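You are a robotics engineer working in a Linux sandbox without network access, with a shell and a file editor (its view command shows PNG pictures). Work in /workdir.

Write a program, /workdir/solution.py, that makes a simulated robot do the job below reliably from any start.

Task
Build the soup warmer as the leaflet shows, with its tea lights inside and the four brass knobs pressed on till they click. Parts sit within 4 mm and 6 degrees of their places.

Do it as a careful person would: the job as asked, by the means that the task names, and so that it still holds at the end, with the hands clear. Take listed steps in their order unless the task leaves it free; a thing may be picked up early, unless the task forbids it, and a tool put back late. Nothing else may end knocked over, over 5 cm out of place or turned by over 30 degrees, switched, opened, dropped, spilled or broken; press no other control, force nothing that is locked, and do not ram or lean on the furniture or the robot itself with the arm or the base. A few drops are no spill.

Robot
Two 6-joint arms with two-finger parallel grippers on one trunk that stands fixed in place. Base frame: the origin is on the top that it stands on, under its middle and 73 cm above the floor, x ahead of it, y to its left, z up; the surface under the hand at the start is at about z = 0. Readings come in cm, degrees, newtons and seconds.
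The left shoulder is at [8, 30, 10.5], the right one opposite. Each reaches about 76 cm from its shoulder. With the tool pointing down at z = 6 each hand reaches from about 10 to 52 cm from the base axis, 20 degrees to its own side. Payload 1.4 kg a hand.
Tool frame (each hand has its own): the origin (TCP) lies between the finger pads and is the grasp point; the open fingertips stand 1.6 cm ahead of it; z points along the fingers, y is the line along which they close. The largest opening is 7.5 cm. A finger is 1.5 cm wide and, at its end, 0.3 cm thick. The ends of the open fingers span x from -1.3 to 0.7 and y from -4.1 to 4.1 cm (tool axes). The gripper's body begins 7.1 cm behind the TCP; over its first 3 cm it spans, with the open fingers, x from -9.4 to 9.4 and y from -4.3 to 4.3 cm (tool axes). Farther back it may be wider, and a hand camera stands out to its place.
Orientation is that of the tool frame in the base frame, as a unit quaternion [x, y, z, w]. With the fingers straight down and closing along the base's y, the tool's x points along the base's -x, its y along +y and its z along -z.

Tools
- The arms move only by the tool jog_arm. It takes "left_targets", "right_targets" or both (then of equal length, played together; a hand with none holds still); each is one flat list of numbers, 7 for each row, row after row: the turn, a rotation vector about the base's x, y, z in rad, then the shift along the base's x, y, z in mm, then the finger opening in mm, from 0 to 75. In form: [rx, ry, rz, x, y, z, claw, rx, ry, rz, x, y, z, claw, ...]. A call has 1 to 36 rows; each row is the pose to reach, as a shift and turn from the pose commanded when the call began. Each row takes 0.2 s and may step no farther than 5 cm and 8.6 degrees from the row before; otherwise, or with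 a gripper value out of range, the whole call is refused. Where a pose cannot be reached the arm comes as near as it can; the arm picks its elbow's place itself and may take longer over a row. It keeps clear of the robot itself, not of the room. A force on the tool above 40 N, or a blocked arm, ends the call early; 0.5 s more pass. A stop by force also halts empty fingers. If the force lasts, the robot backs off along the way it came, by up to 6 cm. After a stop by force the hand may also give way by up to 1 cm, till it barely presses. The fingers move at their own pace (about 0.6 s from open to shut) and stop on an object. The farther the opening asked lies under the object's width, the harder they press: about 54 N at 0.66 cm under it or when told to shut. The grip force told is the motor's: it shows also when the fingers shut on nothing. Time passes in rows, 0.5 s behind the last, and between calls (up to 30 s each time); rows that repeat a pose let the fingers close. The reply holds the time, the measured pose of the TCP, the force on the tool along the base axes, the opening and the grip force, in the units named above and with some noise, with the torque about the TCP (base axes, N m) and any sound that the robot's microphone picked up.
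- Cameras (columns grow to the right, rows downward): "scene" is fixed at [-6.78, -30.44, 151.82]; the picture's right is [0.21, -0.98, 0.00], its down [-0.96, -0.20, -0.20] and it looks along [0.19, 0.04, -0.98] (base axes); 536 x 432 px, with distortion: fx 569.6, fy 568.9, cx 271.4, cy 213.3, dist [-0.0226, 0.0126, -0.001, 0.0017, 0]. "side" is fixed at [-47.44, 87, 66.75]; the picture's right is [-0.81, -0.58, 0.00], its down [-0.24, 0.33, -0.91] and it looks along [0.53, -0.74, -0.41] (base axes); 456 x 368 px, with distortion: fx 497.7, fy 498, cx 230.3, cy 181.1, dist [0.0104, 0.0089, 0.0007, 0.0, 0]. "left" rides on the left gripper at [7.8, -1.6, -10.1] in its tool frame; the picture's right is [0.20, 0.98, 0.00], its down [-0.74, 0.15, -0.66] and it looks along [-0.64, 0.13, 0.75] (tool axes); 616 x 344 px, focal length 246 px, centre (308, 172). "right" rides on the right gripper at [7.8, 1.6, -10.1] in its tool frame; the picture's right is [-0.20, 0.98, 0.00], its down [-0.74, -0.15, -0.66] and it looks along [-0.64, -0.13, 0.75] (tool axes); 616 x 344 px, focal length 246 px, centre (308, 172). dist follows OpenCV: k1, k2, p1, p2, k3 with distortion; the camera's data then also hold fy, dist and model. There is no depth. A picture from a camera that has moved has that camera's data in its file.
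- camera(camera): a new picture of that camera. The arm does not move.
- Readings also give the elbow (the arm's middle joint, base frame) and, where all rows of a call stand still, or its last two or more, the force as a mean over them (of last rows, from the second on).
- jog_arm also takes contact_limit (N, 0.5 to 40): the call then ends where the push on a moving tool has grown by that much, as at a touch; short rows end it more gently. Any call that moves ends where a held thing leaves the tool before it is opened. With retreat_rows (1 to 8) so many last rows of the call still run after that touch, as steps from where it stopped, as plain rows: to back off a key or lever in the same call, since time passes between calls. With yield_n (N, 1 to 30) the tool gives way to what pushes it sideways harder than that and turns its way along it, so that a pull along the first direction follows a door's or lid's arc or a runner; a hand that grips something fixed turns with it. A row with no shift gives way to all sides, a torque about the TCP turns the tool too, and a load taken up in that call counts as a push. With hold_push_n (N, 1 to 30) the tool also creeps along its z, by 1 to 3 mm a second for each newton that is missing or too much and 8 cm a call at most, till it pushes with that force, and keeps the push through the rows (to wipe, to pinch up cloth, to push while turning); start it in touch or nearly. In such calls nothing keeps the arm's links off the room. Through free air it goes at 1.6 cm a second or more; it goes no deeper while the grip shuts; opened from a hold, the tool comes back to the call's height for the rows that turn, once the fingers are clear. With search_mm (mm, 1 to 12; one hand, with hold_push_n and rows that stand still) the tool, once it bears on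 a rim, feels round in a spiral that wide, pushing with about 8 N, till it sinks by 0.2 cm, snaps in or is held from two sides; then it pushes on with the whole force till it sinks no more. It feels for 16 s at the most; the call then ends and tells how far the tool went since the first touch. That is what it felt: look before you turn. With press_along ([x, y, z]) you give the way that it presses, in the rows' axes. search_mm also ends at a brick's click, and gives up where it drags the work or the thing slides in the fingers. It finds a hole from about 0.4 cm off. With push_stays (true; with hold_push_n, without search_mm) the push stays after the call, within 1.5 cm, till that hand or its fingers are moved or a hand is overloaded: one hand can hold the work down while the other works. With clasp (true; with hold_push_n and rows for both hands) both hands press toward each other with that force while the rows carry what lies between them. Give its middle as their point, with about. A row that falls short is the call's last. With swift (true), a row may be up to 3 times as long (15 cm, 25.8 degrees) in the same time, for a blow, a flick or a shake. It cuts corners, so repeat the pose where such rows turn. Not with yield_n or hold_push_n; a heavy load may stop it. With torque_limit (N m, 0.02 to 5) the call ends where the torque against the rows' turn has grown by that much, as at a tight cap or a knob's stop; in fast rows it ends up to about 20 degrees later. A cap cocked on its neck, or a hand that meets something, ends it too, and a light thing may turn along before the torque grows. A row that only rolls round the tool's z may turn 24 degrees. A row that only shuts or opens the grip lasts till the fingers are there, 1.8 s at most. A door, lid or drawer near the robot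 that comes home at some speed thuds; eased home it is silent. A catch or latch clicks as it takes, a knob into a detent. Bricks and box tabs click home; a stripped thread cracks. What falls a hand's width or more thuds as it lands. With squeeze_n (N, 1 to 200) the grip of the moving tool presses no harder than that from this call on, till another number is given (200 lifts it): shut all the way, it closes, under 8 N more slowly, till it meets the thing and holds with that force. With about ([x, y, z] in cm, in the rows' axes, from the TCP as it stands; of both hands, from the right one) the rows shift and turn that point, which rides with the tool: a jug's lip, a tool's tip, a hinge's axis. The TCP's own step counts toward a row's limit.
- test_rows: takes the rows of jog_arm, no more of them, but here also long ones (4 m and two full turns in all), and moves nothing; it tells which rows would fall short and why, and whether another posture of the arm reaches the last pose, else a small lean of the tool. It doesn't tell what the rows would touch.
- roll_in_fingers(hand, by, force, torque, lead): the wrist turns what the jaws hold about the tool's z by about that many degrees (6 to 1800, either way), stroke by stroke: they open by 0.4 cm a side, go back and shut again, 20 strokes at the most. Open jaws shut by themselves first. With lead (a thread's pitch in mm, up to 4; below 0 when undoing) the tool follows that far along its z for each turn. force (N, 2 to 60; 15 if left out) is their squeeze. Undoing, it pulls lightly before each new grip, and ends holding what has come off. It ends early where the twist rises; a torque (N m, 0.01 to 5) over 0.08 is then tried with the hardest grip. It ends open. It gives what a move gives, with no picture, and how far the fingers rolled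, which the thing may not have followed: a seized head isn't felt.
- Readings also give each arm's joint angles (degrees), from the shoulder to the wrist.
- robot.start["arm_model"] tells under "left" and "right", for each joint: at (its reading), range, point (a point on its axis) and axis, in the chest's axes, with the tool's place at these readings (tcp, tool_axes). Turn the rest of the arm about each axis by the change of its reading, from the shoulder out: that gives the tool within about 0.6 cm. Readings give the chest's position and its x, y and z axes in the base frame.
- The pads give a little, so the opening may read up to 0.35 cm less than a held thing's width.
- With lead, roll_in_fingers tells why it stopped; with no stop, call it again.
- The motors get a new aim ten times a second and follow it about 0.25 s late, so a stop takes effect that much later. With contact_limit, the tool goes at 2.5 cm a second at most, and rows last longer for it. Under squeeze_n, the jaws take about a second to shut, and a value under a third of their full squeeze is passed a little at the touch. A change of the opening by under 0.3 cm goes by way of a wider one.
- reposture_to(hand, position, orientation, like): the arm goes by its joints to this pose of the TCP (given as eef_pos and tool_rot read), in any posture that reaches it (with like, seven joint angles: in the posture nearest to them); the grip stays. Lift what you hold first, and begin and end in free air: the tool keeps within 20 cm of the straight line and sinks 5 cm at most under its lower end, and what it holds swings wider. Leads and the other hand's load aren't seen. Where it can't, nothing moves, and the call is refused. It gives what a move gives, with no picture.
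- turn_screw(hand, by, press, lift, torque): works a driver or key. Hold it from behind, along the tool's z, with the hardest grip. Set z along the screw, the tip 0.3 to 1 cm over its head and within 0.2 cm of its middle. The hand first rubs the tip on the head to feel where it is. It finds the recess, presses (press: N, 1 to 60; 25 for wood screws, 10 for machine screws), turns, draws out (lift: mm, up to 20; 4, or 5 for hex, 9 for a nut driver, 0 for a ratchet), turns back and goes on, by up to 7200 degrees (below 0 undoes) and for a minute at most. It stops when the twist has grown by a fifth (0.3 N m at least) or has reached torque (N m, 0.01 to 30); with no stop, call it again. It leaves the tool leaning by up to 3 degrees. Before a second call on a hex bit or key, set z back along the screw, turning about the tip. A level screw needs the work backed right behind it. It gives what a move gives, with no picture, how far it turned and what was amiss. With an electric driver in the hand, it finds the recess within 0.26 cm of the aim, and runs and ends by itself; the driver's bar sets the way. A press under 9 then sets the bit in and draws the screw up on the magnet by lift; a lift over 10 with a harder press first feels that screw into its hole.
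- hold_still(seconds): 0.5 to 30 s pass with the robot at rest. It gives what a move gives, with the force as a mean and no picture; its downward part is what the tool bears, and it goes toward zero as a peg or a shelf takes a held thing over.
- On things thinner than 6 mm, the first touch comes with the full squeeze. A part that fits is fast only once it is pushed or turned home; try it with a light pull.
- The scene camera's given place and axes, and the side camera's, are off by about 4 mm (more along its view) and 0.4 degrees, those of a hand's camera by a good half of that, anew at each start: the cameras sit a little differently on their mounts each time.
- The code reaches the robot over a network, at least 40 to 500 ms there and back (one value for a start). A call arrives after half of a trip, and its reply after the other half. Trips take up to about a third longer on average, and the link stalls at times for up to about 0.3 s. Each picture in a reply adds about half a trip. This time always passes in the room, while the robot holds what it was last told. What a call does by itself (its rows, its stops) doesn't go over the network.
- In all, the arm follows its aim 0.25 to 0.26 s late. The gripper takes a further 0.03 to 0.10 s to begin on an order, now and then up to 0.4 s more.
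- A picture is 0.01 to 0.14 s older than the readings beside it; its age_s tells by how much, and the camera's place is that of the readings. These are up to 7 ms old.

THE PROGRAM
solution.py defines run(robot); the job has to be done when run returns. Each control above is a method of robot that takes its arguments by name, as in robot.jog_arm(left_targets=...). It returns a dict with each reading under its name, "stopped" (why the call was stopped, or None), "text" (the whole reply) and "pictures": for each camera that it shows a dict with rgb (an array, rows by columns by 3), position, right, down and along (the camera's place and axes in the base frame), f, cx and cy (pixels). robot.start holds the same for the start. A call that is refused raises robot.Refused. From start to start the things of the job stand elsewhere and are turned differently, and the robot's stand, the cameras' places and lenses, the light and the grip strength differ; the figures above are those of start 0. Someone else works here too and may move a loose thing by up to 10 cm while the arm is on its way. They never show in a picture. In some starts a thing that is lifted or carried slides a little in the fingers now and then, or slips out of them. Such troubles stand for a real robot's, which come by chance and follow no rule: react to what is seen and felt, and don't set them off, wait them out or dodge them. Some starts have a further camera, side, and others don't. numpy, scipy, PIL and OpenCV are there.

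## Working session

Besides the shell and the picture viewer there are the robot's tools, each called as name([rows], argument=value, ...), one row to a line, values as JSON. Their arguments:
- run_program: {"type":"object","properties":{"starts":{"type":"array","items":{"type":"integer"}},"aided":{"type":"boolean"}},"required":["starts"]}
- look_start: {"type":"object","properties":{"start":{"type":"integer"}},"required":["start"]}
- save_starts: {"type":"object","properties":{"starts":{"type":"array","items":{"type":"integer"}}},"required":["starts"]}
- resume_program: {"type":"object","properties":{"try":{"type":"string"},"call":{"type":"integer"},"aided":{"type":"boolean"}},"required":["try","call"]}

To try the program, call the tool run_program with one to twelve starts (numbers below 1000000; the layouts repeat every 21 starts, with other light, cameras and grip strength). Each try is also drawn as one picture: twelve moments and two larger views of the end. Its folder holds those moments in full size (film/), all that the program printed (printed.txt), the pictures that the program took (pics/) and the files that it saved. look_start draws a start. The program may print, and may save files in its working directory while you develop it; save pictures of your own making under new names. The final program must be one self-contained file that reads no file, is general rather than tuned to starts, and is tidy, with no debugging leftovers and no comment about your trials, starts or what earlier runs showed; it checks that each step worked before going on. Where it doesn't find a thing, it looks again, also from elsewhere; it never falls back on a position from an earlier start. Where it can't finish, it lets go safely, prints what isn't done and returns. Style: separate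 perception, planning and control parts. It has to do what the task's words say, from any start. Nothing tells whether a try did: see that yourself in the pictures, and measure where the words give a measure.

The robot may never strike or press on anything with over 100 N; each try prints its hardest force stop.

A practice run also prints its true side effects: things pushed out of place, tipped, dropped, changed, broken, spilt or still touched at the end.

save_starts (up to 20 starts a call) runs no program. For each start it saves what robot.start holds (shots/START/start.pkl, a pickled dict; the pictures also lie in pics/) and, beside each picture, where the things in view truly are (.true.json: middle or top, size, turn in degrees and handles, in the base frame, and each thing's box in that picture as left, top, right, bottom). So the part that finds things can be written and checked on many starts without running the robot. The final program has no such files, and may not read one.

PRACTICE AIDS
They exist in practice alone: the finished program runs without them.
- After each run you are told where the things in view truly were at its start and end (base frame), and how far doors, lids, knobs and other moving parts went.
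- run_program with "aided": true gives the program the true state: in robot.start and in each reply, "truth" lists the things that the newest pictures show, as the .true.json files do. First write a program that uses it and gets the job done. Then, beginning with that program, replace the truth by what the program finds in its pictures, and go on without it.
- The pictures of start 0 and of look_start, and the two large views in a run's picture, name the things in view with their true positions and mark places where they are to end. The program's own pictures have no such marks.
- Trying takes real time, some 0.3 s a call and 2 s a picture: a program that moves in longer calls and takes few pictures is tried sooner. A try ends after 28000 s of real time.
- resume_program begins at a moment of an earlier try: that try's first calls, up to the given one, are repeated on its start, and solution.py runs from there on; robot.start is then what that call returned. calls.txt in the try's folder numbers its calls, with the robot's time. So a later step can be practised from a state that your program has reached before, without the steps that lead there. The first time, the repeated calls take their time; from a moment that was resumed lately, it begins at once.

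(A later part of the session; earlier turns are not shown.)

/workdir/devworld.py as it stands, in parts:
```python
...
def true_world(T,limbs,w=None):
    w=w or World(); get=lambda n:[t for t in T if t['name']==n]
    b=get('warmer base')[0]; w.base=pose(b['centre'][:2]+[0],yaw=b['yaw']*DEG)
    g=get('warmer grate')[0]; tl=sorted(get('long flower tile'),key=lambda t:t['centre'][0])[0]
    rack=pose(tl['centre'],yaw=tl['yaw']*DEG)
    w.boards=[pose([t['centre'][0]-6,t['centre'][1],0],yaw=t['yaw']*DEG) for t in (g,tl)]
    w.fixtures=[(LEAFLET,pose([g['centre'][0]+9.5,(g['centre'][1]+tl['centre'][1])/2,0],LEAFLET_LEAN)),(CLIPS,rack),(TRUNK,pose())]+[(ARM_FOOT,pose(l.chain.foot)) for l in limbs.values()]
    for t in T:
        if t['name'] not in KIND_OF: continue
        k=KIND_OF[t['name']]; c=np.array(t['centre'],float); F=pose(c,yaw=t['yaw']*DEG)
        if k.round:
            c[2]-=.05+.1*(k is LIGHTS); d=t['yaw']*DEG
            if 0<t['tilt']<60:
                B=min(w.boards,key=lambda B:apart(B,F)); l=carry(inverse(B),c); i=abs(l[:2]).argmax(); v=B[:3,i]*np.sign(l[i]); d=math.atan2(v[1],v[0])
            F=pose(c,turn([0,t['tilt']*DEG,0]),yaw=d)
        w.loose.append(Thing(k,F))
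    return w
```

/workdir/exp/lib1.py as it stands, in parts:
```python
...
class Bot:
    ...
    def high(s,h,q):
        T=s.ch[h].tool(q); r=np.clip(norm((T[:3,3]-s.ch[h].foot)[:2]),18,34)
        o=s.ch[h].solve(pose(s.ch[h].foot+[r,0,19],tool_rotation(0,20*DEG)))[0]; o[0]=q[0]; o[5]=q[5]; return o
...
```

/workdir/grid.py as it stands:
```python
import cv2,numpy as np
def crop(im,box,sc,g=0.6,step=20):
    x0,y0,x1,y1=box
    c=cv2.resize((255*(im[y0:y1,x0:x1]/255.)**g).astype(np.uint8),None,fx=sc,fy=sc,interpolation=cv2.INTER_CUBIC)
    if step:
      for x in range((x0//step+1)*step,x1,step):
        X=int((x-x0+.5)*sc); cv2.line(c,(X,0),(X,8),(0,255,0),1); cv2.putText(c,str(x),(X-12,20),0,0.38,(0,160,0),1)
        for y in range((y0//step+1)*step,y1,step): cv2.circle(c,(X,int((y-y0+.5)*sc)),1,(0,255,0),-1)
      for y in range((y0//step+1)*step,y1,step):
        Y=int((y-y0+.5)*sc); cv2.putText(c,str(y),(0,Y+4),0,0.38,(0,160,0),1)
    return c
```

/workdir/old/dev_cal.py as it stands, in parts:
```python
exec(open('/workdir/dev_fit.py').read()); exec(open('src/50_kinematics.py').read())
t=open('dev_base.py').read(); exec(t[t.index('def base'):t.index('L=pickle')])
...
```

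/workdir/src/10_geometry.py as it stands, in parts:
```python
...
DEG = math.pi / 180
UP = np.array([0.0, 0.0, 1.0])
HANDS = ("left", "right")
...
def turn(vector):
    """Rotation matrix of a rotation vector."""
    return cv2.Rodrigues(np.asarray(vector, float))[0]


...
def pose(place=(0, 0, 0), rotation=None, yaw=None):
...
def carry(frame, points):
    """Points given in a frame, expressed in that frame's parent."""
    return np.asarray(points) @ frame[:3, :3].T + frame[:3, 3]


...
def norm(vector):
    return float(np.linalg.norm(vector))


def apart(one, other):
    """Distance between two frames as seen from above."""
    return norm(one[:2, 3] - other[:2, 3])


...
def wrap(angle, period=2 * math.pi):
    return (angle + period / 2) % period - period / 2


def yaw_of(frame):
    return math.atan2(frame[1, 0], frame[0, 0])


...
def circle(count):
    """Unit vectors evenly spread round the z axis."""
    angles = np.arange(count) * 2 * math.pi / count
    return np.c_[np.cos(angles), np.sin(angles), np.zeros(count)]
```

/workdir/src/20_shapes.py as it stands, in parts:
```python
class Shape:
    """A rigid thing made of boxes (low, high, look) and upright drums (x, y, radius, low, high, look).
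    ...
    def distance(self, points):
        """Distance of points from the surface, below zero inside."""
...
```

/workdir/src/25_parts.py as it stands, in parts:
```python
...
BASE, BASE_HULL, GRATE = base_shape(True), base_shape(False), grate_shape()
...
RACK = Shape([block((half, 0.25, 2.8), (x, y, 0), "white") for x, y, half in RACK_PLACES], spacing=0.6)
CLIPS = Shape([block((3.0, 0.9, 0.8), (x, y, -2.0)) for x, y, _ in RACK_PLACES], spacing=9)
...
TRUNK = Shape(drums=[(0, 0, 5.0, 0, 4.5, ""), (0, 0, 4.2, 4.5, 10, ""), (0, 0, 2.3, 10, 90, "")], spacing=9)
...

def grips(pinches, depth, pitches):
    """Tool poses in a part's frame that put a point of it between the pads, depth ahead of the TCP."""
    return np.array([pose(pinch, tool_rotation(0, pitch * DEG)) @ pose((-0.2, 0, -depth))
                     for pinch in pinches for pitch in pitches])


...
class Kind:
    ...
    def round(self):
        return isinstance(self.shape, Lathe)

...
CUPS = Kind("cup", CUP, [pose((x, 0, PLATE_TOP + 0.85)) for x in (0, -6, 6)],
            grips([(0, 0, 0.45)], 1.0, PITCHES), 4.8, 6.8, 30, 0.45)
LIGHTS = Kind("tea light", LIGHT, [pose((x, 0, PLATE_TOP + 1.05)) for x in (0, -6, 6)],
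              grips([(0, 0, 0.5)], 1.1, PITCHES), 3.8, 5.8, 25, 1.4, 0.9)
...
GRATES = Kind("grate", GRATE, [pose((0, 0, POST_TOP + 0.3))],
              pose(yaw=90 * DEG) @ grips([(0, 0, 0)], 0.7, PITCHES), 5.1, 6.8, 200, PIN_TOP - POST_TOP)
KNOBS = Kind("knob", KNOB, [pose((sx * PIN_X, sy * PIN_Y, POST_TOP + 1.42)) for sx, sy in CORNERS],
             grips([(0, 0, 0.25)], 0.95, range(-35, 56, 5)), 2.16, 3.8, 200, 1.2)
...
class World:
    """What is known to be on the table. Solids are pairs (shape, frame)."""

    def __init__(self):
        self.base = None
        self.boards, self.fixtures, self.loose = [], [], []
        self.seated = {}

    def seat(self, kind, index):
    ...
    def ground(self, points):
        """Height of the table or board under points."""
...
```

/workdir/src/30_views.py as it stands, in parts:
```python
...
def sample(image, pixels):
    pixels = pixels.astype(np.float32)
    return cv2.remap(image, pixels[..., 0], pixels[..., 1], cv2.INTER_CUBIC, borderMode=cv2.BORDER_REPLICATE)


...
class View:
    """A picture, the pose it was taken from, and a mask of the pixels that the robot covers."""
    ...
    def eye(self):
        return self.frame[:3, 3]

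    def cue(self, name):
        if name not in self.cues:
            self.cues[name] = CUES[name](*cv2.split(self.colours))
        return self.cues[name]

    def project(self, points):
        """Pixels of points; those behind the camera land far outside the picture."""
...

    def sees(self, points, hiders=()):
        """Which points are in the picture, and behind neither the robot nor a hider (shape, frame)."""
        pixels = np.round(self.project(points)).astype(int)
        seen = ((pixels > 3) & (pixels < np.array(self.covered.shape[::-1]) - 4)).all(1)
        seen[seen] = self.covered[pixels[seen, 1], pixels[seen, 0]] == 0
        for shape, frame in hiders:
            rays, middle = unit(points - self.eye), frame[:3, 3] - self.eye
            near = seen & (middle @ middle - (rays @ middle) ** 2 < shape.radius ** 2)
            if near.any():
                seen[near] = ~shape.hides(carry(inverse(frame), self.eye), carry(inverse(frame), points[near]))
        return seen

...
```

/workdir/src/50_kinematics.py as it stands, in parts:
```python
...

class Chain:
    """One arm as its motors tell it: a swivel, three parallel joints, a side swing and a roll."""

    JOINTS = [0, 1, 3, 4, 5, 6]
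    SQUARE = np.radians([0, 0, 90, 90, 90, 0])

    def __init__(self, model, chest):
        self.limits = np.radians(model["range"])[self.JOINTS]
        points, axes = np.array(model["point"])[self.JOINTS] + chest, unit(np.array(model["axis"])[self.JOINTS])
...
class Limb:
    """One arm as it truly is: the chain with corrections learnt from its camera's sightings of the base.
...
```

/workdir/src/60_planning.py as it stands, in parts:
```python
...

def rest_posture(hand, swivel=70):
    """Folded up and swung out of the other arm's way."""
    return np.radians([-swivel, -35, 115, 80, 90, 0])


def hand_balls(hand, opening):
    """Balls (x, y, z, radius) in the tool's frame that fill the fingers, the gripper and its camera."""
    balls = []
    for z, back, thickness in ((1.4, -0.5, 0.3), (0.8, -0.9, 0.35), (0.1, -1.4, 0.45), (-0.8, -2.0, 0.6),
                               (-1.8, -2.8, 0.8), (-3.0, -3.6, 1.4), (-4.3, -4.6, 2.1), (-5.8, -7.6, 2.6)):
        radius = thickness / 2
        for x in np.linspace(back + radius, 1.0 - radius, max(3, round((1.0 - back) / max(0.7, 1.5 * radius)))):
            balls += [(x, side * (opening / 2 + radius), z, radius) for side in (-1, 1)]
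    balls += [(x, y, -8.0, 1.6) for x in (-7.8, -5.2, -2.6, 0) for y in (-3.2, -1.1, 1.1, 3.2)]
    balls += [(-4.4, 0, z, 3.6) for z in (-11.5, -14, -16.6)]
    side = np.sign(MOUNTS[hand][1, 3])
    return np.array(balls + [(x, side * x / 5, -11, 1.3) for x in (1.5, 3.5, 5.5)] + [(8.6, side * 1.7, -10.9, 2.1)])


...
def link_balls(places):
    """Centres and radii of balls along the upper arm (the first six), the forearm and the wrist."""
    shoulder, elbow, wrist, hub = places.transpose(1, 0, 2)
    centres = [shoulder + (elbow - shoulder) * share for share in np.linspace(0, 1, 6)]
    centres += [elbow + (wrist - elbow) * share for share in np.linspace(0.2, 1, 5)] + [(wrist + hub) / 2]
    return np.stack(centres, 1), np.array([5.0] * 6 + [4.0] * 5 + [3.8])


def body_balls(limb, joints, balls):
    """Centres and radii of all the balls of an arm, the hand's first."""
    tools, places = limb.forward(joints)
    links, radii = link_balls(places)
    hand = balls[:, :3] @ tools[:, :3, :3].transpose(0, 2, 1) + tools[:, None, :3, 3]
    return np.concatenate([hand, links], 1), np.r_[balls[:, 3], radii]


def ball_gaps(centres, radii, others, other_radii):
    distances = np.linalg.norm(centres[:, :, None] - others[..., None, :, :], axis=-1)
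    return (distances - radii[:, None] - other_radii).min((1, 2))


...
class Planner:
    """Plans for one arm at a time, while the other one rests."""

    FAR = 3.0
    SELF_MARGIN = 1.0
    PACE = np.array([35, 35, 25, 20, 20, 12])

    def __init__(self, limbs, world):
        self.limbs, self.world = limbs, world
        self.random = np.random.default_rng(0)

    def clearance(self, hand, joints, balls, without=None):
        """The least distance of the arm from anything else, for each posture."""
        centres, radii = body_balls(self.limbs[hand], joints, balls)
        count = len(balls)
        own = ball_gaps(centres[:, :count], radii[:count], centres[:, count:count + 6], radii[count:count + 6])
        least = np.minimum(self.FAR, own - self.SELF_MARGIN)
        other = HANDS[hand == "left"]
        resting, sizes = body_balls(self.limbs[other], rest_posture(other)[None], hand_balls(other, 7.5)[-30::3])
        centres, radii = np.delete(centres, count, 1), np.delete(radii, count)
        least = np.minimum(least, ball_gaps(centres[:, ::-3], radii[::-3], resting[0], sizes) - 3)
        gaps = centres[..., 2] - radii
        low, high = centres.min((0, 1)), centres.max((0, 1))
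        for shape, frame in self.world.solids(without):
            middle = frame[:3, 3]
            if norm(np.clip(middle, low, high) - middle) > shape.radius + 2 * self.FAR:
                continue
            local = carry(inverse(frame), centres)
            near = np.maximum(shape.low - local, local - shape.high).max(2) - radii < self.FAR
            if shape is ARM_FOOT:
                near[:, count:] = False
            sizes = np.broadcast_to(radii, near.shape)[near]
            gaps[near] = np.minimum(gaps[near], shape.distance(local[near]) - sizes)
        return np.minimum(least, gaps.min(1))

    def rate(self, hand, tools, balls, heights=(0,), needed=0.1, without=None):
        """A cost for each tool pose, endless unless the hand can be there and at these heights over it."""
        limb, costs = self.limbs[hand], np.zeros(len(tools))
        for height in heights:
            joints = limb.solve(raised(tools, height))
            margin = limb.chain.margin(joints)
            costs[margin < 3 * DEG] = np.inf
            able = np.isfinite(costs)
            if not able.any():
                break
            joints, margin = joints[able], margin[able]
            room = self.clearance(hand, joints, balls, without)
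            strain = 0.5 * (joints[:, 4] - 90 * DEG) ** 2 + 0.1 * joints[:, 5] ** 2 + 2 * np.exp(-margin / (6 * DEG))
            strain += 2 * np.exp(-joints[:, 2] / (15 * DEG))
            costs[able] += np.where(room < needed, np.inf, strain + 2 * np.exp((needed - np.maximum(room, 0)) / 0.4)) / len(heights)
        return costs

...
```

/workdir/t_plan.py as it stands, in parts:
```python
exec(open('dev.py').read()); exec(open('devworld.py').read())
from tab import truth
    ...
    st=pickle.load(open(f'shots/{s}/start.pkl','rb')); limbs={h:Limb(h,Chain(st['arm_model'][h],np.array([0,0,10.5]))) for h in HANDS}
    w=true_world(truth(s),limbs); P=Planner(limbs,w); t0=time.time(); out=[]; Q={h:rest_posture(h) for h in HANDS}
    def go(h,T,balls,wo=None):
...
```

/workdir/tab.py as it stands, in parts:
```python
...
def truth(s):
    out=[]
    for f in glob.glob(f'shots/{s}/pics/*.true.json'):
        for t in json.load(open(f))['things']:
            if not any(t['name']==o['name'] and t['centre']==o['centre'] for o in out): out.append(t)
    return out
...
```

run_program(starts=[2])

```text
start 2: the program ran to its end; ended at 17 s after 260 calls; force stops 0; side effects: none; picture: runs/008_start2/film.png
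truly, at the start (base frame, cm): warmer base middle [32.3, 2.2, 4.8], turned -87.0 degrees; candle cup middle [21.7, 40.4, 1.8], turned 83.0 degrees; tea light middle [25.4, 33.1, 1.8], turned 68.0 degrees; candle cup middle [36.2, 51.4, 0.9], turned -147.0 degrees; tea light middle [9.4, 13.3, 0.9], turned -9.0 degrees; candle cup middle [19.1, 22.5, 1.8], turned -32.0 degrees; tea light middle [16.5, -8.6, 0.9], turned -57.0 degrees; long flower tile middle [44.2, -30.5, 3.7], turned -90.0 degrees; long flower tile middle [38.8, -30.5, 3.7], turned -90.0 degrees; short flower tile middle [33.0, -23.7, 3.7], turned -90.0 degrees; short flower tile middle [33.0, -37.3, 3.7], turned -90.0 degrees; warmer grate middle [39.0, 30.5, 2.4], turned -90.0 degrees; brass corner knob middle [42.1, -17.1, 1.8], turned 78.0 degrees; brass corner knob middle [19.4, 8.4, 0.9], turned -148.0 degrees; brass corner knob middle [15.9, -1.3, 0.9], turned -15.0 degrees; brass corner knob middle [20.1, -45.7, 1.3], turned -170.0 degrees
truly, at the end (base frame, cm): warmer base middle [32.3, 2.2, 4.8], turned -87.0 degrees; candle cup middle [21.7, 40.4, 1.8], turned 83.0 degrees; tea light middle [25.4, 33.1, 1.8], turned 68.0 degrees; candle cup middle [36.2, 51.4, 0.9], turned -147.0 degrees; tea light middle [9.4, 13.3, 0.9], turned -9.0 degrees; candle cup middle [19.1, 22.5, 1.8], turned -32.0 degrees; tea light middle [16.5, -8.6, 0.9], turned -57.0 degrees; long flower tile middle [44.2, -30.5, 3.7], turned -90.0 degrees; long flower tile middle [38.8, -30.5, 3.7], turned -90.0 degrees; short flower tile middle [33.0, -23.7, 3.7], turned -90.0 degrees; short flower tile middle [33.0, -37.3, 3.7], turned -90.0 degrees; warmer grate middle [39.0, 30.5, 2.4], turned -90.0 degrees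; brass corner knob middle [42.1, -17.1, 1.8], turned 78.0 degrees; brass corner knob middle [19.4, 8.4, 0.9], turned -148.0 degrees; brass corner knob middle [15.9, -1.3, 0.9], turned -15.0 degrees; brass corner knob middle [20.1, -45.7, 1.3], turned -170.0 degrees
left hand would fall short: row 20, 21, 22, 23, 24, 25, 26, 27, 28, 29, 30, 31, 32, 33, 34, 35, 36 (row 20: the arm would meet the robot's body; short by 0.6 cm and 0.0 degrees; no clear posture reaches the last pose from here) ['stopped', 'text', 'left hand would fall short', 'pictures']
right hand would fall short: row 26, 27, 28, 29, 30, 31, 32, 33, 34, 35, 36 (row 26: the arm would meet the robot's body; short by 0.8 cm and 0.0 degrees; no clear posture reaches the last pose from here) ['stopped', 'text', 'right hand would fall short', 'pictures']
left hand would fall short: row 21, 22, 23, 24, 25, 26, 27, 28, 29, 30, 31, 32, 33, 34, 35, 36 (row 21: the arm would meet the robot's body; short by 0.8 cm and 0.0 degrees; no clear posture reaches the last pose from here; it does with the tool turned by [4.0, 29.0, 6.0] degrees about the base axes) ['stopped', 'text', 'left hand would fall short', 'pictures']
right hand would fall short: row 36 (row 36: the arm would meet the robot's body; short by 0.7 cm and 0.0 degrees; no clear posture reaches the last pose from here; it does with the tool turned by [-9.0, 12.0, 0.0] degrees about the base axes) ['stopped', 'text', 'right hand would fall short', 'pictures']
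every row is in reach ['stopped', 'text', 'every row is in reach', 'pictures']
```

```bash
cd /workdir && cat > t_probe.py <<'E'
exec(open('dev.py').read()); import re
model,out=pickle.load(open('runs/008_start2/probe.pkl','rb')); limbs={h:Limb(h,Chain(model[h],np.array([0,0,10.5]))) for h in HANDS}
R=[]; why={}
for n,(h,Q,text) in enumerate(out):
    m=re.search(r'\(row (\d+): ([^;]*); short by ([\d.]+)',text); k=int(m[1])-1 if m else 36
    if m: why[m[2]]=why.get(m[2],0)+1
    if m and 'body' not in m[2]: continue
    b=hand_balls(h,7.5); C,r=body_balls(limbs[h],Q,b); N=len(b); f=limbs[h].chain.foot
    def parts(c):
        o={}
        for name,sl in (('fin',slice(0,N-23)),('body',slice(N-23,N-4)),('cam',slice(N-4,N))):
            o[name+'-col']=(np.hypot(np.linalg.norm((c[sl]-f)[:,:2],axis=1),np.maximum(c[sl,2]-10.5,0))-r[sl]).min()
            a,e=c[N],c[N+5]; t=np.clip((c[sl]-a)@(e-a)/((e-a)@(e-a)),0,1); o[name+'-up']=(np.linalg.norm(c[sl]-a-t[:,None]*(e-a),axis=1)-r[sl]).min()
        o['trunk']=(TRUNK.distance(c[:N])-r[:N]).min()
        return o
    R.append((k<36,parts(C[min(k,35)]),[parts(c) for c in C[12:max(k-1,13)]],float(m[3]) if m else 0,C[min(k,35),N-1]-f))
print(why); keys=list(R[0][1]); print(keys)
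OK=np.array([[p[k] for k in keys] for r in R for p in r[2]]); BAD=np.array([[r[1][k] for k in keys] for r in R if r[0]])
for q in (0,.3,1,3): print('ok pct',q,np.percentile(OK,q,axis=0))
lo=np.percentile(OK,.3,axis=0); ex=BAD-lo
for i,k in enumerate(keys):
    sel=ex.argmin(1)==i
    if sel.any(): print(k,sel.sum(),np.percentile(BAD[sel,i],[0,25,50,75,90,100]))
E
python3 t_probe.py
```

```text
{"the arm would meet the robot's body": 192, 'joint 6 at its end (1 is at the shoulder)': 9, 'the arm would meet the other arm': 1}
['fin-col', 'fin-up', 'body-col', 'body-up', 'cam-col', 'cam-up', 'trunk']
ok pct 0 [ 1.55  1.93  2.13  0.35  4.68  2.73 -3.08]
ok pct 0.3 [ 6.57  4.93  7.43  5.76  5.94  3.34 -1.11]
ok pct 1 [ 6.91  5.2   8.31  6.52  6.49  3.95 -0.38]
ok pct 3 [7.39 5.65 9.15 7.3  7.48 4.75 0.52]
fin-col 22 [ 5.08  5.71  6.18  7.51  9.17 10.3 ]
fin-up 76 [3.27 4.19 4.36 4.8  6.91 7.63]
body-col 2 [5.86 5.9  5.95 6.   6.03 6.05]
body-up 10 [3.36 4.77 5.23 5.76 6.09 6.45]
cam-col 22 [4.4  5.21 5.39 5.78 5.94 6.49]
cam-up 22 [2.54 2.66 3.29 3.62 3.9  4.9 ]
trunk 38 [-3.54 -1.84 -1.14 -0.35  0.06  1.04]
```

```bash
cd /workdir && cat > t_probe.py <<'E'
exec(open('dev.py').read()); import re
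model,out=pickle.load(open('runs/008_start2/probe.pkl','rb')); limbs={h:Limb(h,Chain(model[h],np.array([0,0,10.5]))) for h in HANDS}
OK=[];BAD=[]
def seg(c,a,e): t=np.clip(((c-a[:,None])*(e-a)[:,None]).sum(2)/((e-a)**2).sum(1)[:,None],0,1); return np.linalg.norm(c-a[:,None]-t[...,None]*(e-a)[:,None],axis=2)
def feats(h,Q):
    b=hand_balls(h,7.5); C,r=body_balls(limbs[h],Q,b); N=len(b); f=np.tile(limbs[h].chain.foot,(len(Q),1)); c=C[:,:N]; r=r[:N]; o={}
    D={'col':seg(c,f,f+UP*5),'sh':np.linalg.norm(c-C[:,N:N+1],axis=2),'up':seg(c,C[:,N+1],C[:,N+5]),'plate':Shape([((-3.5,-10.2,0),(3.7,10.2,.5),'')],spacing=9).distance((c-f[:,None]).reshape(-1,3)).reshape(len(Q),-1),'trunk':TRUNK.distance(c.reshape(-1,3)).reshape(len(Q),-1)}
    G={'tip':b[:,2]>-2,'root':(b[:,2]<=-2)&(b[:,2]>-7),'body':(b[:,2]<-7)&(b[:,0]<1),'cam':(b[:,2]<-7)&(b[:,0]>8)}
    for k,d in D.items():
        for g,m in G.items(): o[g+'-'+k]=(d-r)[:,m].min(1)
    return list(o),np.array(list(o.values())).T
for n,(h,Q,text) in enumerate(out):
    m=re.search(r'\(row (\d+): ([^;]*); short by ([\d.]+)',text); k=int(m[1])-1 if m else 36
    if m and 'body' not in m[2]: continue
    keys,F=feats(h,Q)
    if k>14: OK.append(F[12:k-1].min(0))
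    if 12<k<36: BAD.append(F[k])
OK=np.array(OK);BAD=np.array(BAD); left=np.ones(len(BAD),bool); print(len(OK),len(BAD))
for i,k in enumerate(keys): print(k,np.sort(OK[:,i])[[0,1,2,4,8,16]],(BAD[:,i]<np.sort(OK[:,i])[2]).sum())
for it in range(8):
    th=np.sort(OK,0)[4]; gain=((BAD<th)&left[:,None]).sum(0); i=gain.argmax(); left&=BAD[:,i]>=th[i]; print(keys[i],round(th[i],2),gain[i],left.sum())
E
python3 t_probe.py
```

```text
226 169
tip-col [5.63 6.38 6.76 6.82 7.39 7.88] 9
root-col [6.61 6.82 7.03 7.42 7.69 8.32] 9
body-col [ 6.91  9.02  9.08  9.21  9.9  10.52] 10
cam-col [ 8.35  8.37  8.41  8.83  9.26 10.39] 5
tip-sh [4.84 4.92 4.98 5.14 5.39 5.71] 17
root-sh [4.62 4.76 4.8  4.84 4.93 5.03] 68
body-sh [4.3  4.58 4.96 5.75 5.98 6.42] 6
cam-sh [4.21 4.32 4.39 4.47 4.92 5.52] 12
tip-up [7.52 7.7  7.97 8.37 8.81 9.28] 5
root-up [5.72 5.84 6.37 6.68 6.78 7.04] 18
body-up [6.88 7.05 7.18 7.37 7.71 8.05] 11
cam-up [2.8  2.99 3.1  3.19 3.32 4.19] 9
tip-plate [1.32 1.51 1.62 2.11 2.35 2.73] 6
root-plate [2.99 3.61 3.82 4.77 5.31 6.09] 3
body-plate [6.46 6.63 6.64 7.3  9.01 9.55] 2
cam-plate [ 8.72  8.72  9.12  9.61 10.18 11.41] 3
tip-trunk [-0.6  -0.48 -0.08  0.54  0.69  1.27] 7
root-trunk [-0.96 -0.77 -0.76 -0.47 -0.01  0.6 ] 9
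body-trunk [-1.33 -1.11 -0.83 -0.39  0.87  1.16] 3
cam-trunk [-1.65 -1.12 -1.04 -0.55  0.5   3.9 ] 2
root-sh 4.84 71 98
tip-trunk 0.54 14 84
cam-sh 4.47 12 72
cam-up 3.19 10 62
tip-plate 2.11 9 53
body-plate 7.3 4 49
body-trunk -0.39 3 46
body-sh 5.75 2 44
```

```bash
cd /workdir && python3 - <<'E'
t=open('src/25_parts.py').read()
a=t.index('TRUNK ='); b=t.index('def grips')
t=t[:a]+'''TRUNK = Shape(drums=[(0, 0, 4.9, 0, 4.5, ""), (0, 0, 3.9, 4.5, 10, "")], spacing=9)
POLE, POLE_FRAME = Shape(drums=[(0, 0, 2.6, 0, 70, "")], spacing=9), pose((0, 0, 8), turn([0, -15 * DEG, 0]))
ARM_FOOT = Shape([((-3.9, -10.6, 0), (4.1, 10.6, 1.0), "")], [(0, 0, 4.0, 0, 7, "")], spacing=9)


'''+t[b:]
t=t.replace('''    def __init__(self):
        self.base = None
        self.boards, self.fixtures, self.loose = [], [], []
        self.seated = {}
''','''    def __init__(self, feet):
        self.base, self.boards, self.loose, self.seated = None, [], [], {}
        self.fixtures = [(TRUNK, pose()), (POLE, POLE_FRAME)] + [(ARM_FOOT, pose(foot)) for foot in feet]
''')
open('src/25_parts.py','w').write(t)
t=open('src/60_planning.py').read()
a=t.index('def hand_balls'); b=t.index('def ball_gaps')
balls=t[a:b].replace("np.array([5.0] * 6 + [4.0] * 5 + [3.8])","np.array([5.0, 4.4, 3.8, 3.8, 4.0, 4.8, 4.0, 3.5, 3.5, 3.5, 4.0, 3.8])")
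t=t[:a]+t[b:]
a=t.index('        own = ball_gaps'); b=t.index('        gaps = centres[..., 2]')
t=t[:a]+'''        least = ball_gaps(centres[:, :count], radii[:count], centres[:, count:count + 6], radii[count:count + 6])
        other = self.limbs[HANDS[hand == "left"]]
        close = np.linalg.norm(centres[:, 0] - other.chain.foot, axis=1) < 40
        if close.any():
            resting, sizes = body_balls(other, REST[None], hand_balls(other.hand, 7.5)[-38::3])
            least[close] = np.minimum(least[close], ball_gaps(centres[close, ::-2], radii[::-2], resting[0], sizes) - 0.8)
'''+t[b:]
t=t.replace("return np.minimum(least, gaps.min(1))","return np.minimum(np.minimum(least, gaps.min(1)), self.FAR)").replace("    SELF_MARGIN = 1.0\n","")
a=t.index('def rest_posture'); b=t.index('def ball_gaps')
t=t[:a].rstrip()+'\nREST = np.radians([-70, -35, 115, 80, 90, 0])\n\n\n'+t[b:]
t=t.replace('''        self.random = np.random.default_rng(0)
''','''        self.random = np.random.default_rng(0)
        self.barred = {hand: [] for hand in HANDS}
''').replace('''            costs[margin < 3 * DEG] = np.inf
''','''            costs[margin < 3 * DEG] = np.inf
            for posture in self.barred[hand]:
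                costs[np.linalg.norm((joints - posture) * self.PACE, axis=1) < 8] = np.inf
''')
open('src/60_planning.py','w').write(t)
t=open('src/50_kinematics.py').read()
t=t.replace('class Chain:',balls+'class Chain:')
open('src/50_kinematics.py','w').write(t)
t=open('src/30_views.py').read()
t=t.replace('''    def sees(self''','''    def cover_balls(self, centres, radii):
        depths = (centres - self.eye) @ self.frame[:3, 2]
        for pixel, radius, depth in zip(np.round(self.project(centres)).astype(int).tolist(), radii, depths):
            if depth > 1.5 * radius:
                cv2.circle(self.covered, pixel, round(radius * self.focal[0] / depth), 1, -1)

    def sees(self''')
open('src/30_views.py','w').write(t)
t=open('devworld.py').read().replace("w=w or World()","w=w or World([l.chain.foot for l in limbs.values()])").replace("w.fixtures=[","w.fixtures+=[").replace(",(TRUNK,pose())]+[(ARM_FOOT,pose(l.chain.foot)) for l in limbs.values()]","]")
open('devworld.py','w').write(t)
E
sed -i 's/rest_posture(h)/REST/' t_plan.py
cat > src/40_survey.py <<'E'
# =====================================================================================
# PERCEPTION: finding things on a map of the table that is laid out from the pictures
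# =====================================================================================

CELL = 0.3
MAP = np.stack(np.meshgrid(np.arange(-6, 66, CELL), np.arange(-80, 80, CELL), [0.0], indexing="ij"), -1)[:, :, 0]

# For each round kind: its cues, the radius of its core, the band round it, and the least contrast that counts.
SPOT_SIGNS = {CUPS: (("red",), 2.0, (3.0, 3.6), 0.2), LIGHTS: (("bright", "grey"), 1.4, (2.3, 2.9), 0.12),
              KNOBS: (("brass",), 0.7, (1.6, 2.1), 0.14)}


def lay_flat(view, cues, heights, hiders=()):
    """A map of the cues as if all things lay at these heights, and where on it the view can tell."""
    points = MAP + UP * np.asarray(heights)[..., None]
    steep = np.linalg.norm((points - view.eye)[..., :2], axis=-1) < 1.3 * (view.eye[2] - points[..., 2])
    seen = np.zeros(MAP.shape[:2], np.float32)
    seen[steep] = view.sees(points[steep], hiders)
    return sample(sum(view.cue(name) for name in cues), view.project(points)), seen


def mean_under(values, seen, stencil, share):
    """The mean of the seen values under a stencil at each cell; not-a-number where too few are seen."""
    stencil = stencil.astype(np.float32) / stencil.sum()
    total, weight = (cv2.filter2D(layer, -1, stencil, borderType=cv2.BORDER_CONSTANT) for layer in (values * seen, seen))
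    return total / np.where(weight > share, weight, np.nan)


def stencil_points(radius):
    steps = np.arange(-math.ceil(radius / CELL), math.ceil(radius / CELL) + 1) * CELL
    return np.stack(np.meshgrid(steps, steps, [0.0], indexing="ij"), -1)[:, :, 0]


def peaks(scores, least, spacing):
    """The cells at which the scores peak, the highest first."""
    scores, found = np.nan_to_num(scores, nan=-9), []
    while len(found) < 8 and scores.max() > least:
        found.append(np.unravel_index(scores.argmax(), scores.shape))
        scores[np.linalg.norm(MAP - MAP[found[-1]], axis=-1) < spacing] = -9
    return found


def seek(views, shape, height, cues, yaws, band, hiders=(), spacing=15):
    """Places where the shape's cross-section stands out from a band round it: (contrast, frame), best first."""
    layers = [lay_flat(view, cues, height, hiders) for view in views]
    seen = sum(layer[1] for layer in layers)
    values, seen = sum(layer[0] * layer[1] for layer in layers) / np.maximum(seen, 1), np.minimum(seen, 1)
    points = stencil_points(shape.radius + band[1])
    level = np.clip(0, shape.low[2] + 0.1, shape.high[2] - 0.1)
    scores = []
    for yaw in yaws:
        distances = shape.distance(carry(pose(UP * level, yaw=-yaw), points.reshape(-1, 3))).reshape(points.shape[:2])
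        inside, round_it = distances < CELL / 2, (distances > band[0]) & (distances < band[1])
        scores.append(np.nan_to_num(mean_under(values, seen, inside, 0.6) - mean_under(values, seen, round_it, 0.5), nan=-9))
    best, turns = np.max(scores, 0), np.argmax(scores, 0)
    return [(best[cell], pose(MAP[cell] + UP * (height - level), yaw=yaws[turns[cell]])) for cell in peaks(best, 0.05, spacing)]


def spot_scores(view, kind, world):
    """How much each cell looks like the middle of a round part; not-a-number where the view cannot tell."""
    cues, core, (inner, outer), _ = SPOT_SIGNS[kind]
    hiders = [solid for solid in world.hiders() if not isinstance(solid[0], Lathe)]
    values, seen = lay_flat(view, cues, world.ground(MAP) + (1.0 if kind is KNOBS else 1.55), hiders)
    points = stencil_points(outer)
    radii, sectors = np.linalg.norm(points, axis=-1), np.arctan2(points[..., 1], points[..., 0]) // (45 * DEG) % 8
    middle = np.min([mean_under(values, seen, (radii < core) & (sectors // 2 == i), 0.4) for i in range(4)], 0)
    band = [mean_under(values, seen, (radii > inner) & (radii < outer) & (sectors == i), 0.4) for i in range(8)]
    contrasts = np.sort(middle - np.array(band), axis=0)
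    return np.where(np.isnan(contrasts[4]), np.nan, contrasts[1])


E
cat > t_survey.py <<'E'
exec(open('dev.py').read()); exec(open('devworld.py').read())
from tab import truth
def scene(st,rd,pic,limbs):
    v=View(pic)
    for h in HANDS:
        C,r=body_balls(limbs[h],np.radians(np.delete(rd[h+'_joint angles'],2))[None],hand_balls(h,7.5)); v.cover_balls(C[0],r+1.2)
    return v
if __name__=='__main__':
  for s in range(int(sys.argv[1]),int(sys.argv[2])):
    st=pickle.load(open(f'shots/{s}/start.pkl','rb')); limbs={h:Limb(h,Chain(st['arm_model'][h],np.array([0,0,10.5]))) for h in HANDS}
    w=true_world(truth(s),limbs); v=scene(st,st,st['pictures']['scene'],limbs); o=[]; t0=time.time()
    def err(c,T,per=math.pi):
        return f"{c[0][0]:.2f}/{c[1][0] if len(c)>1 else 0:.2f}({apart(c[0][1],T):.1f},{wrap(yaw_of(c[0][1])-yaw_of(T),per)/DEG:.0f})" if c else 'none'
    o.append('base '+err(seek([v],BASE_HULL,1.3,('dark',),np.arange(0,180,6)*DEG,(.6,2)),w.base))
    g=[t for t in w.loose if t.kind is GRATES][0]; o.append('grate '+err(seek([v],GRATE,2.4,('grey',),np.arange(0,180,3)*DEG,(.5,1.4)),g.frame))
    rack=[f for sh,f in w.fixtures if sh is CLIPS][0]; o.append('rack '+err(seek([v],RACK,3.7,('grey',),np.arange(-120,-59,3)*DEG,(1.7,2.5)),rack))
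    for k in (CUPS,LIGHTS,KNOBS):
        S=spot_scores(v,k,w); T=[t for t in w.loose if t.kind is k]; tp=[]; fp=[]
        for t in T:
            m=np.linalg.norm(MAP[...,:2]-t.frame[:2,3],axis=-1)<1.6; tp.append('-' if np.isnan(S[m]).mean()>.6 else f'{np.nanmax(S[m]):.2f}')
        for c in peaks(S,.06,3):
            if min(norm(MAP[c][:2]-t.frame[:2,3]) for t in T)>2.5: fp.append(f'{S[c]:.2f}@{MAP[c][0]:.0f},{MAP[c][1]:.0f}')
        o.append(f"{k.name[:3]} {' '.join(tp)} F {' '.join(fp[:2])}")
    print(s,' | '.join(o))
  print(time.time()-t0)
E
export OMP_NUM_THREADS=1; python3 t_survey.py 0 14 > v/p1.txt & python3 t_survey.py 14 28 > v/p2.txt; wait; cat v/p1.txt v/p2.txt
```

```text
0 base 0.67/0.31(0.4,3) | grate 0.50/0.19(1.7,0) | rack 0.49/0.26(1.0,0) | cup 0.52 0.53 0.56 F 0.12@11,44 0.11@8,42 | tea 1.30 - 0.38 F 0.52@65,58 0.47@14,46 | kno 0.37 0.46 0.46 0.32 F 0.22@42,2 0.19@42,10
1 base 0.51/0.31(3.6,6) | grate 0.49/0.14(0.9,0) | rack 0.47/0.26(2.2,0) | cup 0.58 - 0.48 F  | tea 0.38 0.36 0.43 F 0.54@48,6 0.51@41,-20 | kno 0.45 0.45 0.45 0.34 F 0.15@37,8 0.08@43,-14
2 base 0.67/0.41(0.7,-3) | grate 0.30/0.11(4.6,-3) | rack 0.22/0.21(5.7,0) | cup - 0.65 0.43 F 0.09@7,63 | tea - 0.39 0.46 F 0.35@-5,67 0.31@-2,-5 | kno 0.35 0.43 0.47 0.38 F 0.11@20,42 0.07@62,64
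3 base 0.65/0.30(1.4,2) | grate 0.50/0.16(1.3,0) | rack 0.47/0.27(2.2,-2) | cup 0.54 0.55 0.62 F 0.14@57,79 0.09@9,79 | tea 1.31 0.33 0.37 F 0.58@39,-20 0.55@45,-20 | kno 0.46 0.49 0.50 0.32 F 0.24@43,46 0.23@43,58
4 base 0.61/0.32(0.4,0) | grate 0.52/0.14(0.6,0) | rack 0.30/0.23(61.0,-3) | cup 0.29 0.41 0.31 F  | tea 1.26 - 0.55 F 1.07@20,53 0.54@-5,58 | kno 0.41 0.44 0.40 - F 0.12@35,17 0.11@42,17
5 base 0.67/0.31(0.8,0) | grate 0.42/0.16(0.6,0) | rack 0.22/0.16(59.9,3) | cup 0.49 0.51 0.58 F 0.14@7,41 0.08@11,44 | tea 0.38 0.40 0.47 F 0.45@14,65 0.39@15,62 | kno 0.24 0.36 0.44 0.41 F 0.09@43,10 0.09@43,18
6 base 0.38/0.30(30.2,-24) | grate 0.48/0.20(1.1,1) | rack 0.56/0.29(1.0,0) | cup 0.43 0.05 - F 0.10@34,-36 0.07@34,-46 | tea 0.45 0.19 0.60 F 0.47@10,51 0.31@38,17 | kno 0.38 - 0.41 0.43 F 0.10@35,16 0.09@41,16
7 base 0.58/0.32(0.6,-2) | grate 0.53/0.26(0.1,0) | rack 0.51/0.29(0.6,0) | cup - 0.19 0.22 F  | tea 0.38 0.19 0.25 F 0.47@-5,52 0.31@7,63 | kno 0.49 - - 0.41 F 0.08@15,2 0.07@37,11
8 base 0.65/0.35(0.9,-1) | grate 0.53/0.15(0.7,0) | rack 0.31/0.17(60.2,-3) | cup 0.56 - 0.57 F 0.09@16,-48 | tea 0.34 0.37 0.63 F 0.44@36,-53 0.39@-4,62 | kno - 0.38 0.48 0.53 F 0.15@37,25 0.12@37,17
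9 base 0.55/0.41(0.6,-2) | grate 0.27/0.10(3.5,3) | rack 0.19/0.17(58.5,0) | cup - 0.27 0.33 F  | tea 0.30 0.30 0.28 F 0.46@50,-22 0.38@-5,77 | kno 0.43 0.49 0.42 0.49 F 0.19@35,32 0.19@35,28
10 base 0.66/0.28(1.0,0) | grate 0.51/0.16(1.1,0) | rack 0.51/0.26(1.1,0) | cup 0.46 0.56 0.53 F 0.09@6,79 | tea 0.38 - 0.34 F 0.37@35,-8 0.35@40,-19 | kno 0.48 0.44 0.46 0.47 F 0.20@42,54 0.20@42,58
11 base 0.69/0.45(0.7,4) | grate 0.26/0.14(8.2,0) | rack 0.28/0.17(4.7,0) | cup 0.56 0.50 0.55 F 0.06@6,56 0.06@-5,64 | tea 0.45 - 0.61 F 0.63@-5,62 0.33@15,71 | kno 0.46 0.46 - - F 0.08@20,-48 0.07@65,68
12 base 0.67/0.29(1.0,3) | grate 0.50/0.17(1.2,0) | rack 0.50/0.27(1.1,-1) | cup 0.64 0.58 - F  | tea - 0.36 0.39 F 0.34@39,-1 0.28@39,46 | kno 0.41 0.44 0.32 0.42 F 0.21@43,56 0.20@43,44
13 base 0.56/0.33(1.2,-2) | grate 0.54/0.21(1.1,0) | rack 0.51/0.32(1.6,0) | cup 0.38 0.19 0.28 F  | tea 0.30 0.40 0.24 F 0.36@40,-36 0.34@35,-35 | kno 0.36 0.32 - 0.34 F 0.24@42,2 0.24@26,-33
11.568083047866821
14 base 0.52/0.27(2.5,2) | grate 0.53/0.15(0.9,0) | rack 0.49/0.29(0.7,-1) | cup 0.48 0.45 0.41 F  | tea 0.42 0.32 - F 0.24@29,36 0.23@39,50 | kno 0.33 0.50 0.46 0.53 F 0.20@43,51 0.20@36,51
15 base 0.64/0.39(0.1,-3) | grate 0.32/0.16(3.9,2) | rack 0.47/0.18(0.5,0) | cup 0.47 0.56 - F 0.07@5,71 | tea 0.34 0.44 0.44 F 0.55@14,78 0.38@-5,77 | kno 0.47 0.49 0.33 0.40 F 0.10@42,-18 0.08@43,52
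16 base 0.66/0.28(0.4,1) | grate 0.52/0.16(0.6,0) | rack 0.49/0.29(0.4,-1) | cup 0.47 0.52 0.55 F  | tea 1.32 0.35 - F 0.31@38,50 0.21@38,42 | kno 0.46 0.48 0.49 0.32 F 
17 base 0.58/0.35(1.3,-1) | grate 0.53/0.20(1.6,0) | rack 0.47/0.31(1.6,0) | cup 0.56 0.43 0.41 F  | tea 0.51 - 0.32 F 0.51@41,4 0.32@40,28 | kno 0.51 0.34 0.46 - F 0.18@44,4 0.10@46,-36
18 base 0.63/0.44(1.2,0) | grate 0.24/0.13(4.9,0) | rack 0.39/0.16(2.0,0) | cup 0.37 0.60 - F 0.06@45,-22 | tea 1.22 - 0.33 F 0.61@36,0 0.57@36,-14 | kno 0.44 0.44 0.36 0.34 F 0.10@45,8 0.09@25,23
19 base 0.67/0.39(0.8,-2) | grate 0.19/0.17(7.3,0) | rack 0.53/0.19(0.2,-1) | cup 0.65 0.61 0.62 F 0.07@19,42 0.06@5,-44 | tea 0.36 0.39 0.83 F 0.46@37,-20 0.43@39,42 | kno 0.34 0.49 0.53 0.34 F 0.22@35,23 0.14@10,75
20 base 0.69/0.35(0.6,-1) | grate 0.49/0.23(1.2,0) | rack 0.48/0.26(0.9,0) | cup 0.56 0.55 0.46 F 0.19@58,52 0.09@6,44 | tea 0.40 0.58 1.33 F 0.77@37,50 0.60@56,49 | kno 0.41 - 0.27 - F 0.22@35,3 0.21@42,3
21 base 0.66/0.36(1.6,-3) | grate 0.52/0.20(0.9,0) | rack 0.50/0.28(1.1,0) | cup 0.50 0.54 0.55 F  | tea 1.30 - 0.35 F 0.37@40,10 0.37@40,6 | kno 0.40 0.46 0.49 0.35 F 0.15@36,8 0.14@38,-7
22 base 0.62/0.31(1.1,0) | grate 0.52/0.16(0.7,0) | rack 0.52/0.28(0.5,0) | cup 0.53 - 0.48 F  | tea 0.37 0.35 0.45 F 0.31@41,36 0.24@51,42 | kno 0.45 0.54 0.49 0.37 F 0.13@43,51 0.11@36,51
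23 base 0.67/0.39(0.4,-3) | grate 0.30/0.13(4.0,-3) | rack 0.44/0.17(1.2,3) | cup - 0.46 0.41 F 0.14@8,63 | tea - 0.38 0.48 F 0.51@-5,68 0.38@46,-53 | kno 0.31 0.49 0.47 0.17 F 0.11@20,43 0.08@12,79
24 base 0.64/0.32(0.5,2) | grate 0.49/0.15(0.4,0) | rack 0.47/0.26(1.3,-2) | cup 0.59 0.60 0.63 F  | tea 1.28 0.35 0.36 F 0.30@11,38 0.30@40,54 | kno 0.51 0.51 0.46 0.32 F 0.06@44,63
25 base 0.68/0.31(1.6,0) | grate 0.53/0.14(1.2,0) | rack 0.29/0.25(58.9,-3) | cup 0.62 0.59 0.44 F  | tea 1.34 - 0.86 F 0.57@40,-52 0.48@16,46 | kno 0.51 0.44 0.38 0.03 F 0.25@43,20 0.23@39,28
26 base 0.69/0.32(0.7,0) | grate 0.50/0.19(0.3,0) | rack 0.46/0.27(1.1,0) | cup 0.43 0.48 0.56 F 0.12@8,43 0.08@61,62 | tea 0.38 0.40 0.44 F 0.87@42,55 0.84@15,48 | kno 0.34 0.49 - 0.45 F 0.11@64,57 0.10@64,61
27 base 0.68/0.33(0.9,0) | grate 0.50/0.16(0.7,1) | rack 0.28/0.16(61.0,-3) | cup 0.63 0.52 - F 0.14@53,51 0.09@45,-27 | tea 0.37 0.52 1.38 F 0.79@16,58 0.23@37,19 | kno - 0.32 0.43 0.47 F 0.16@35,13 0.13@41,13
11.99937653541565
```

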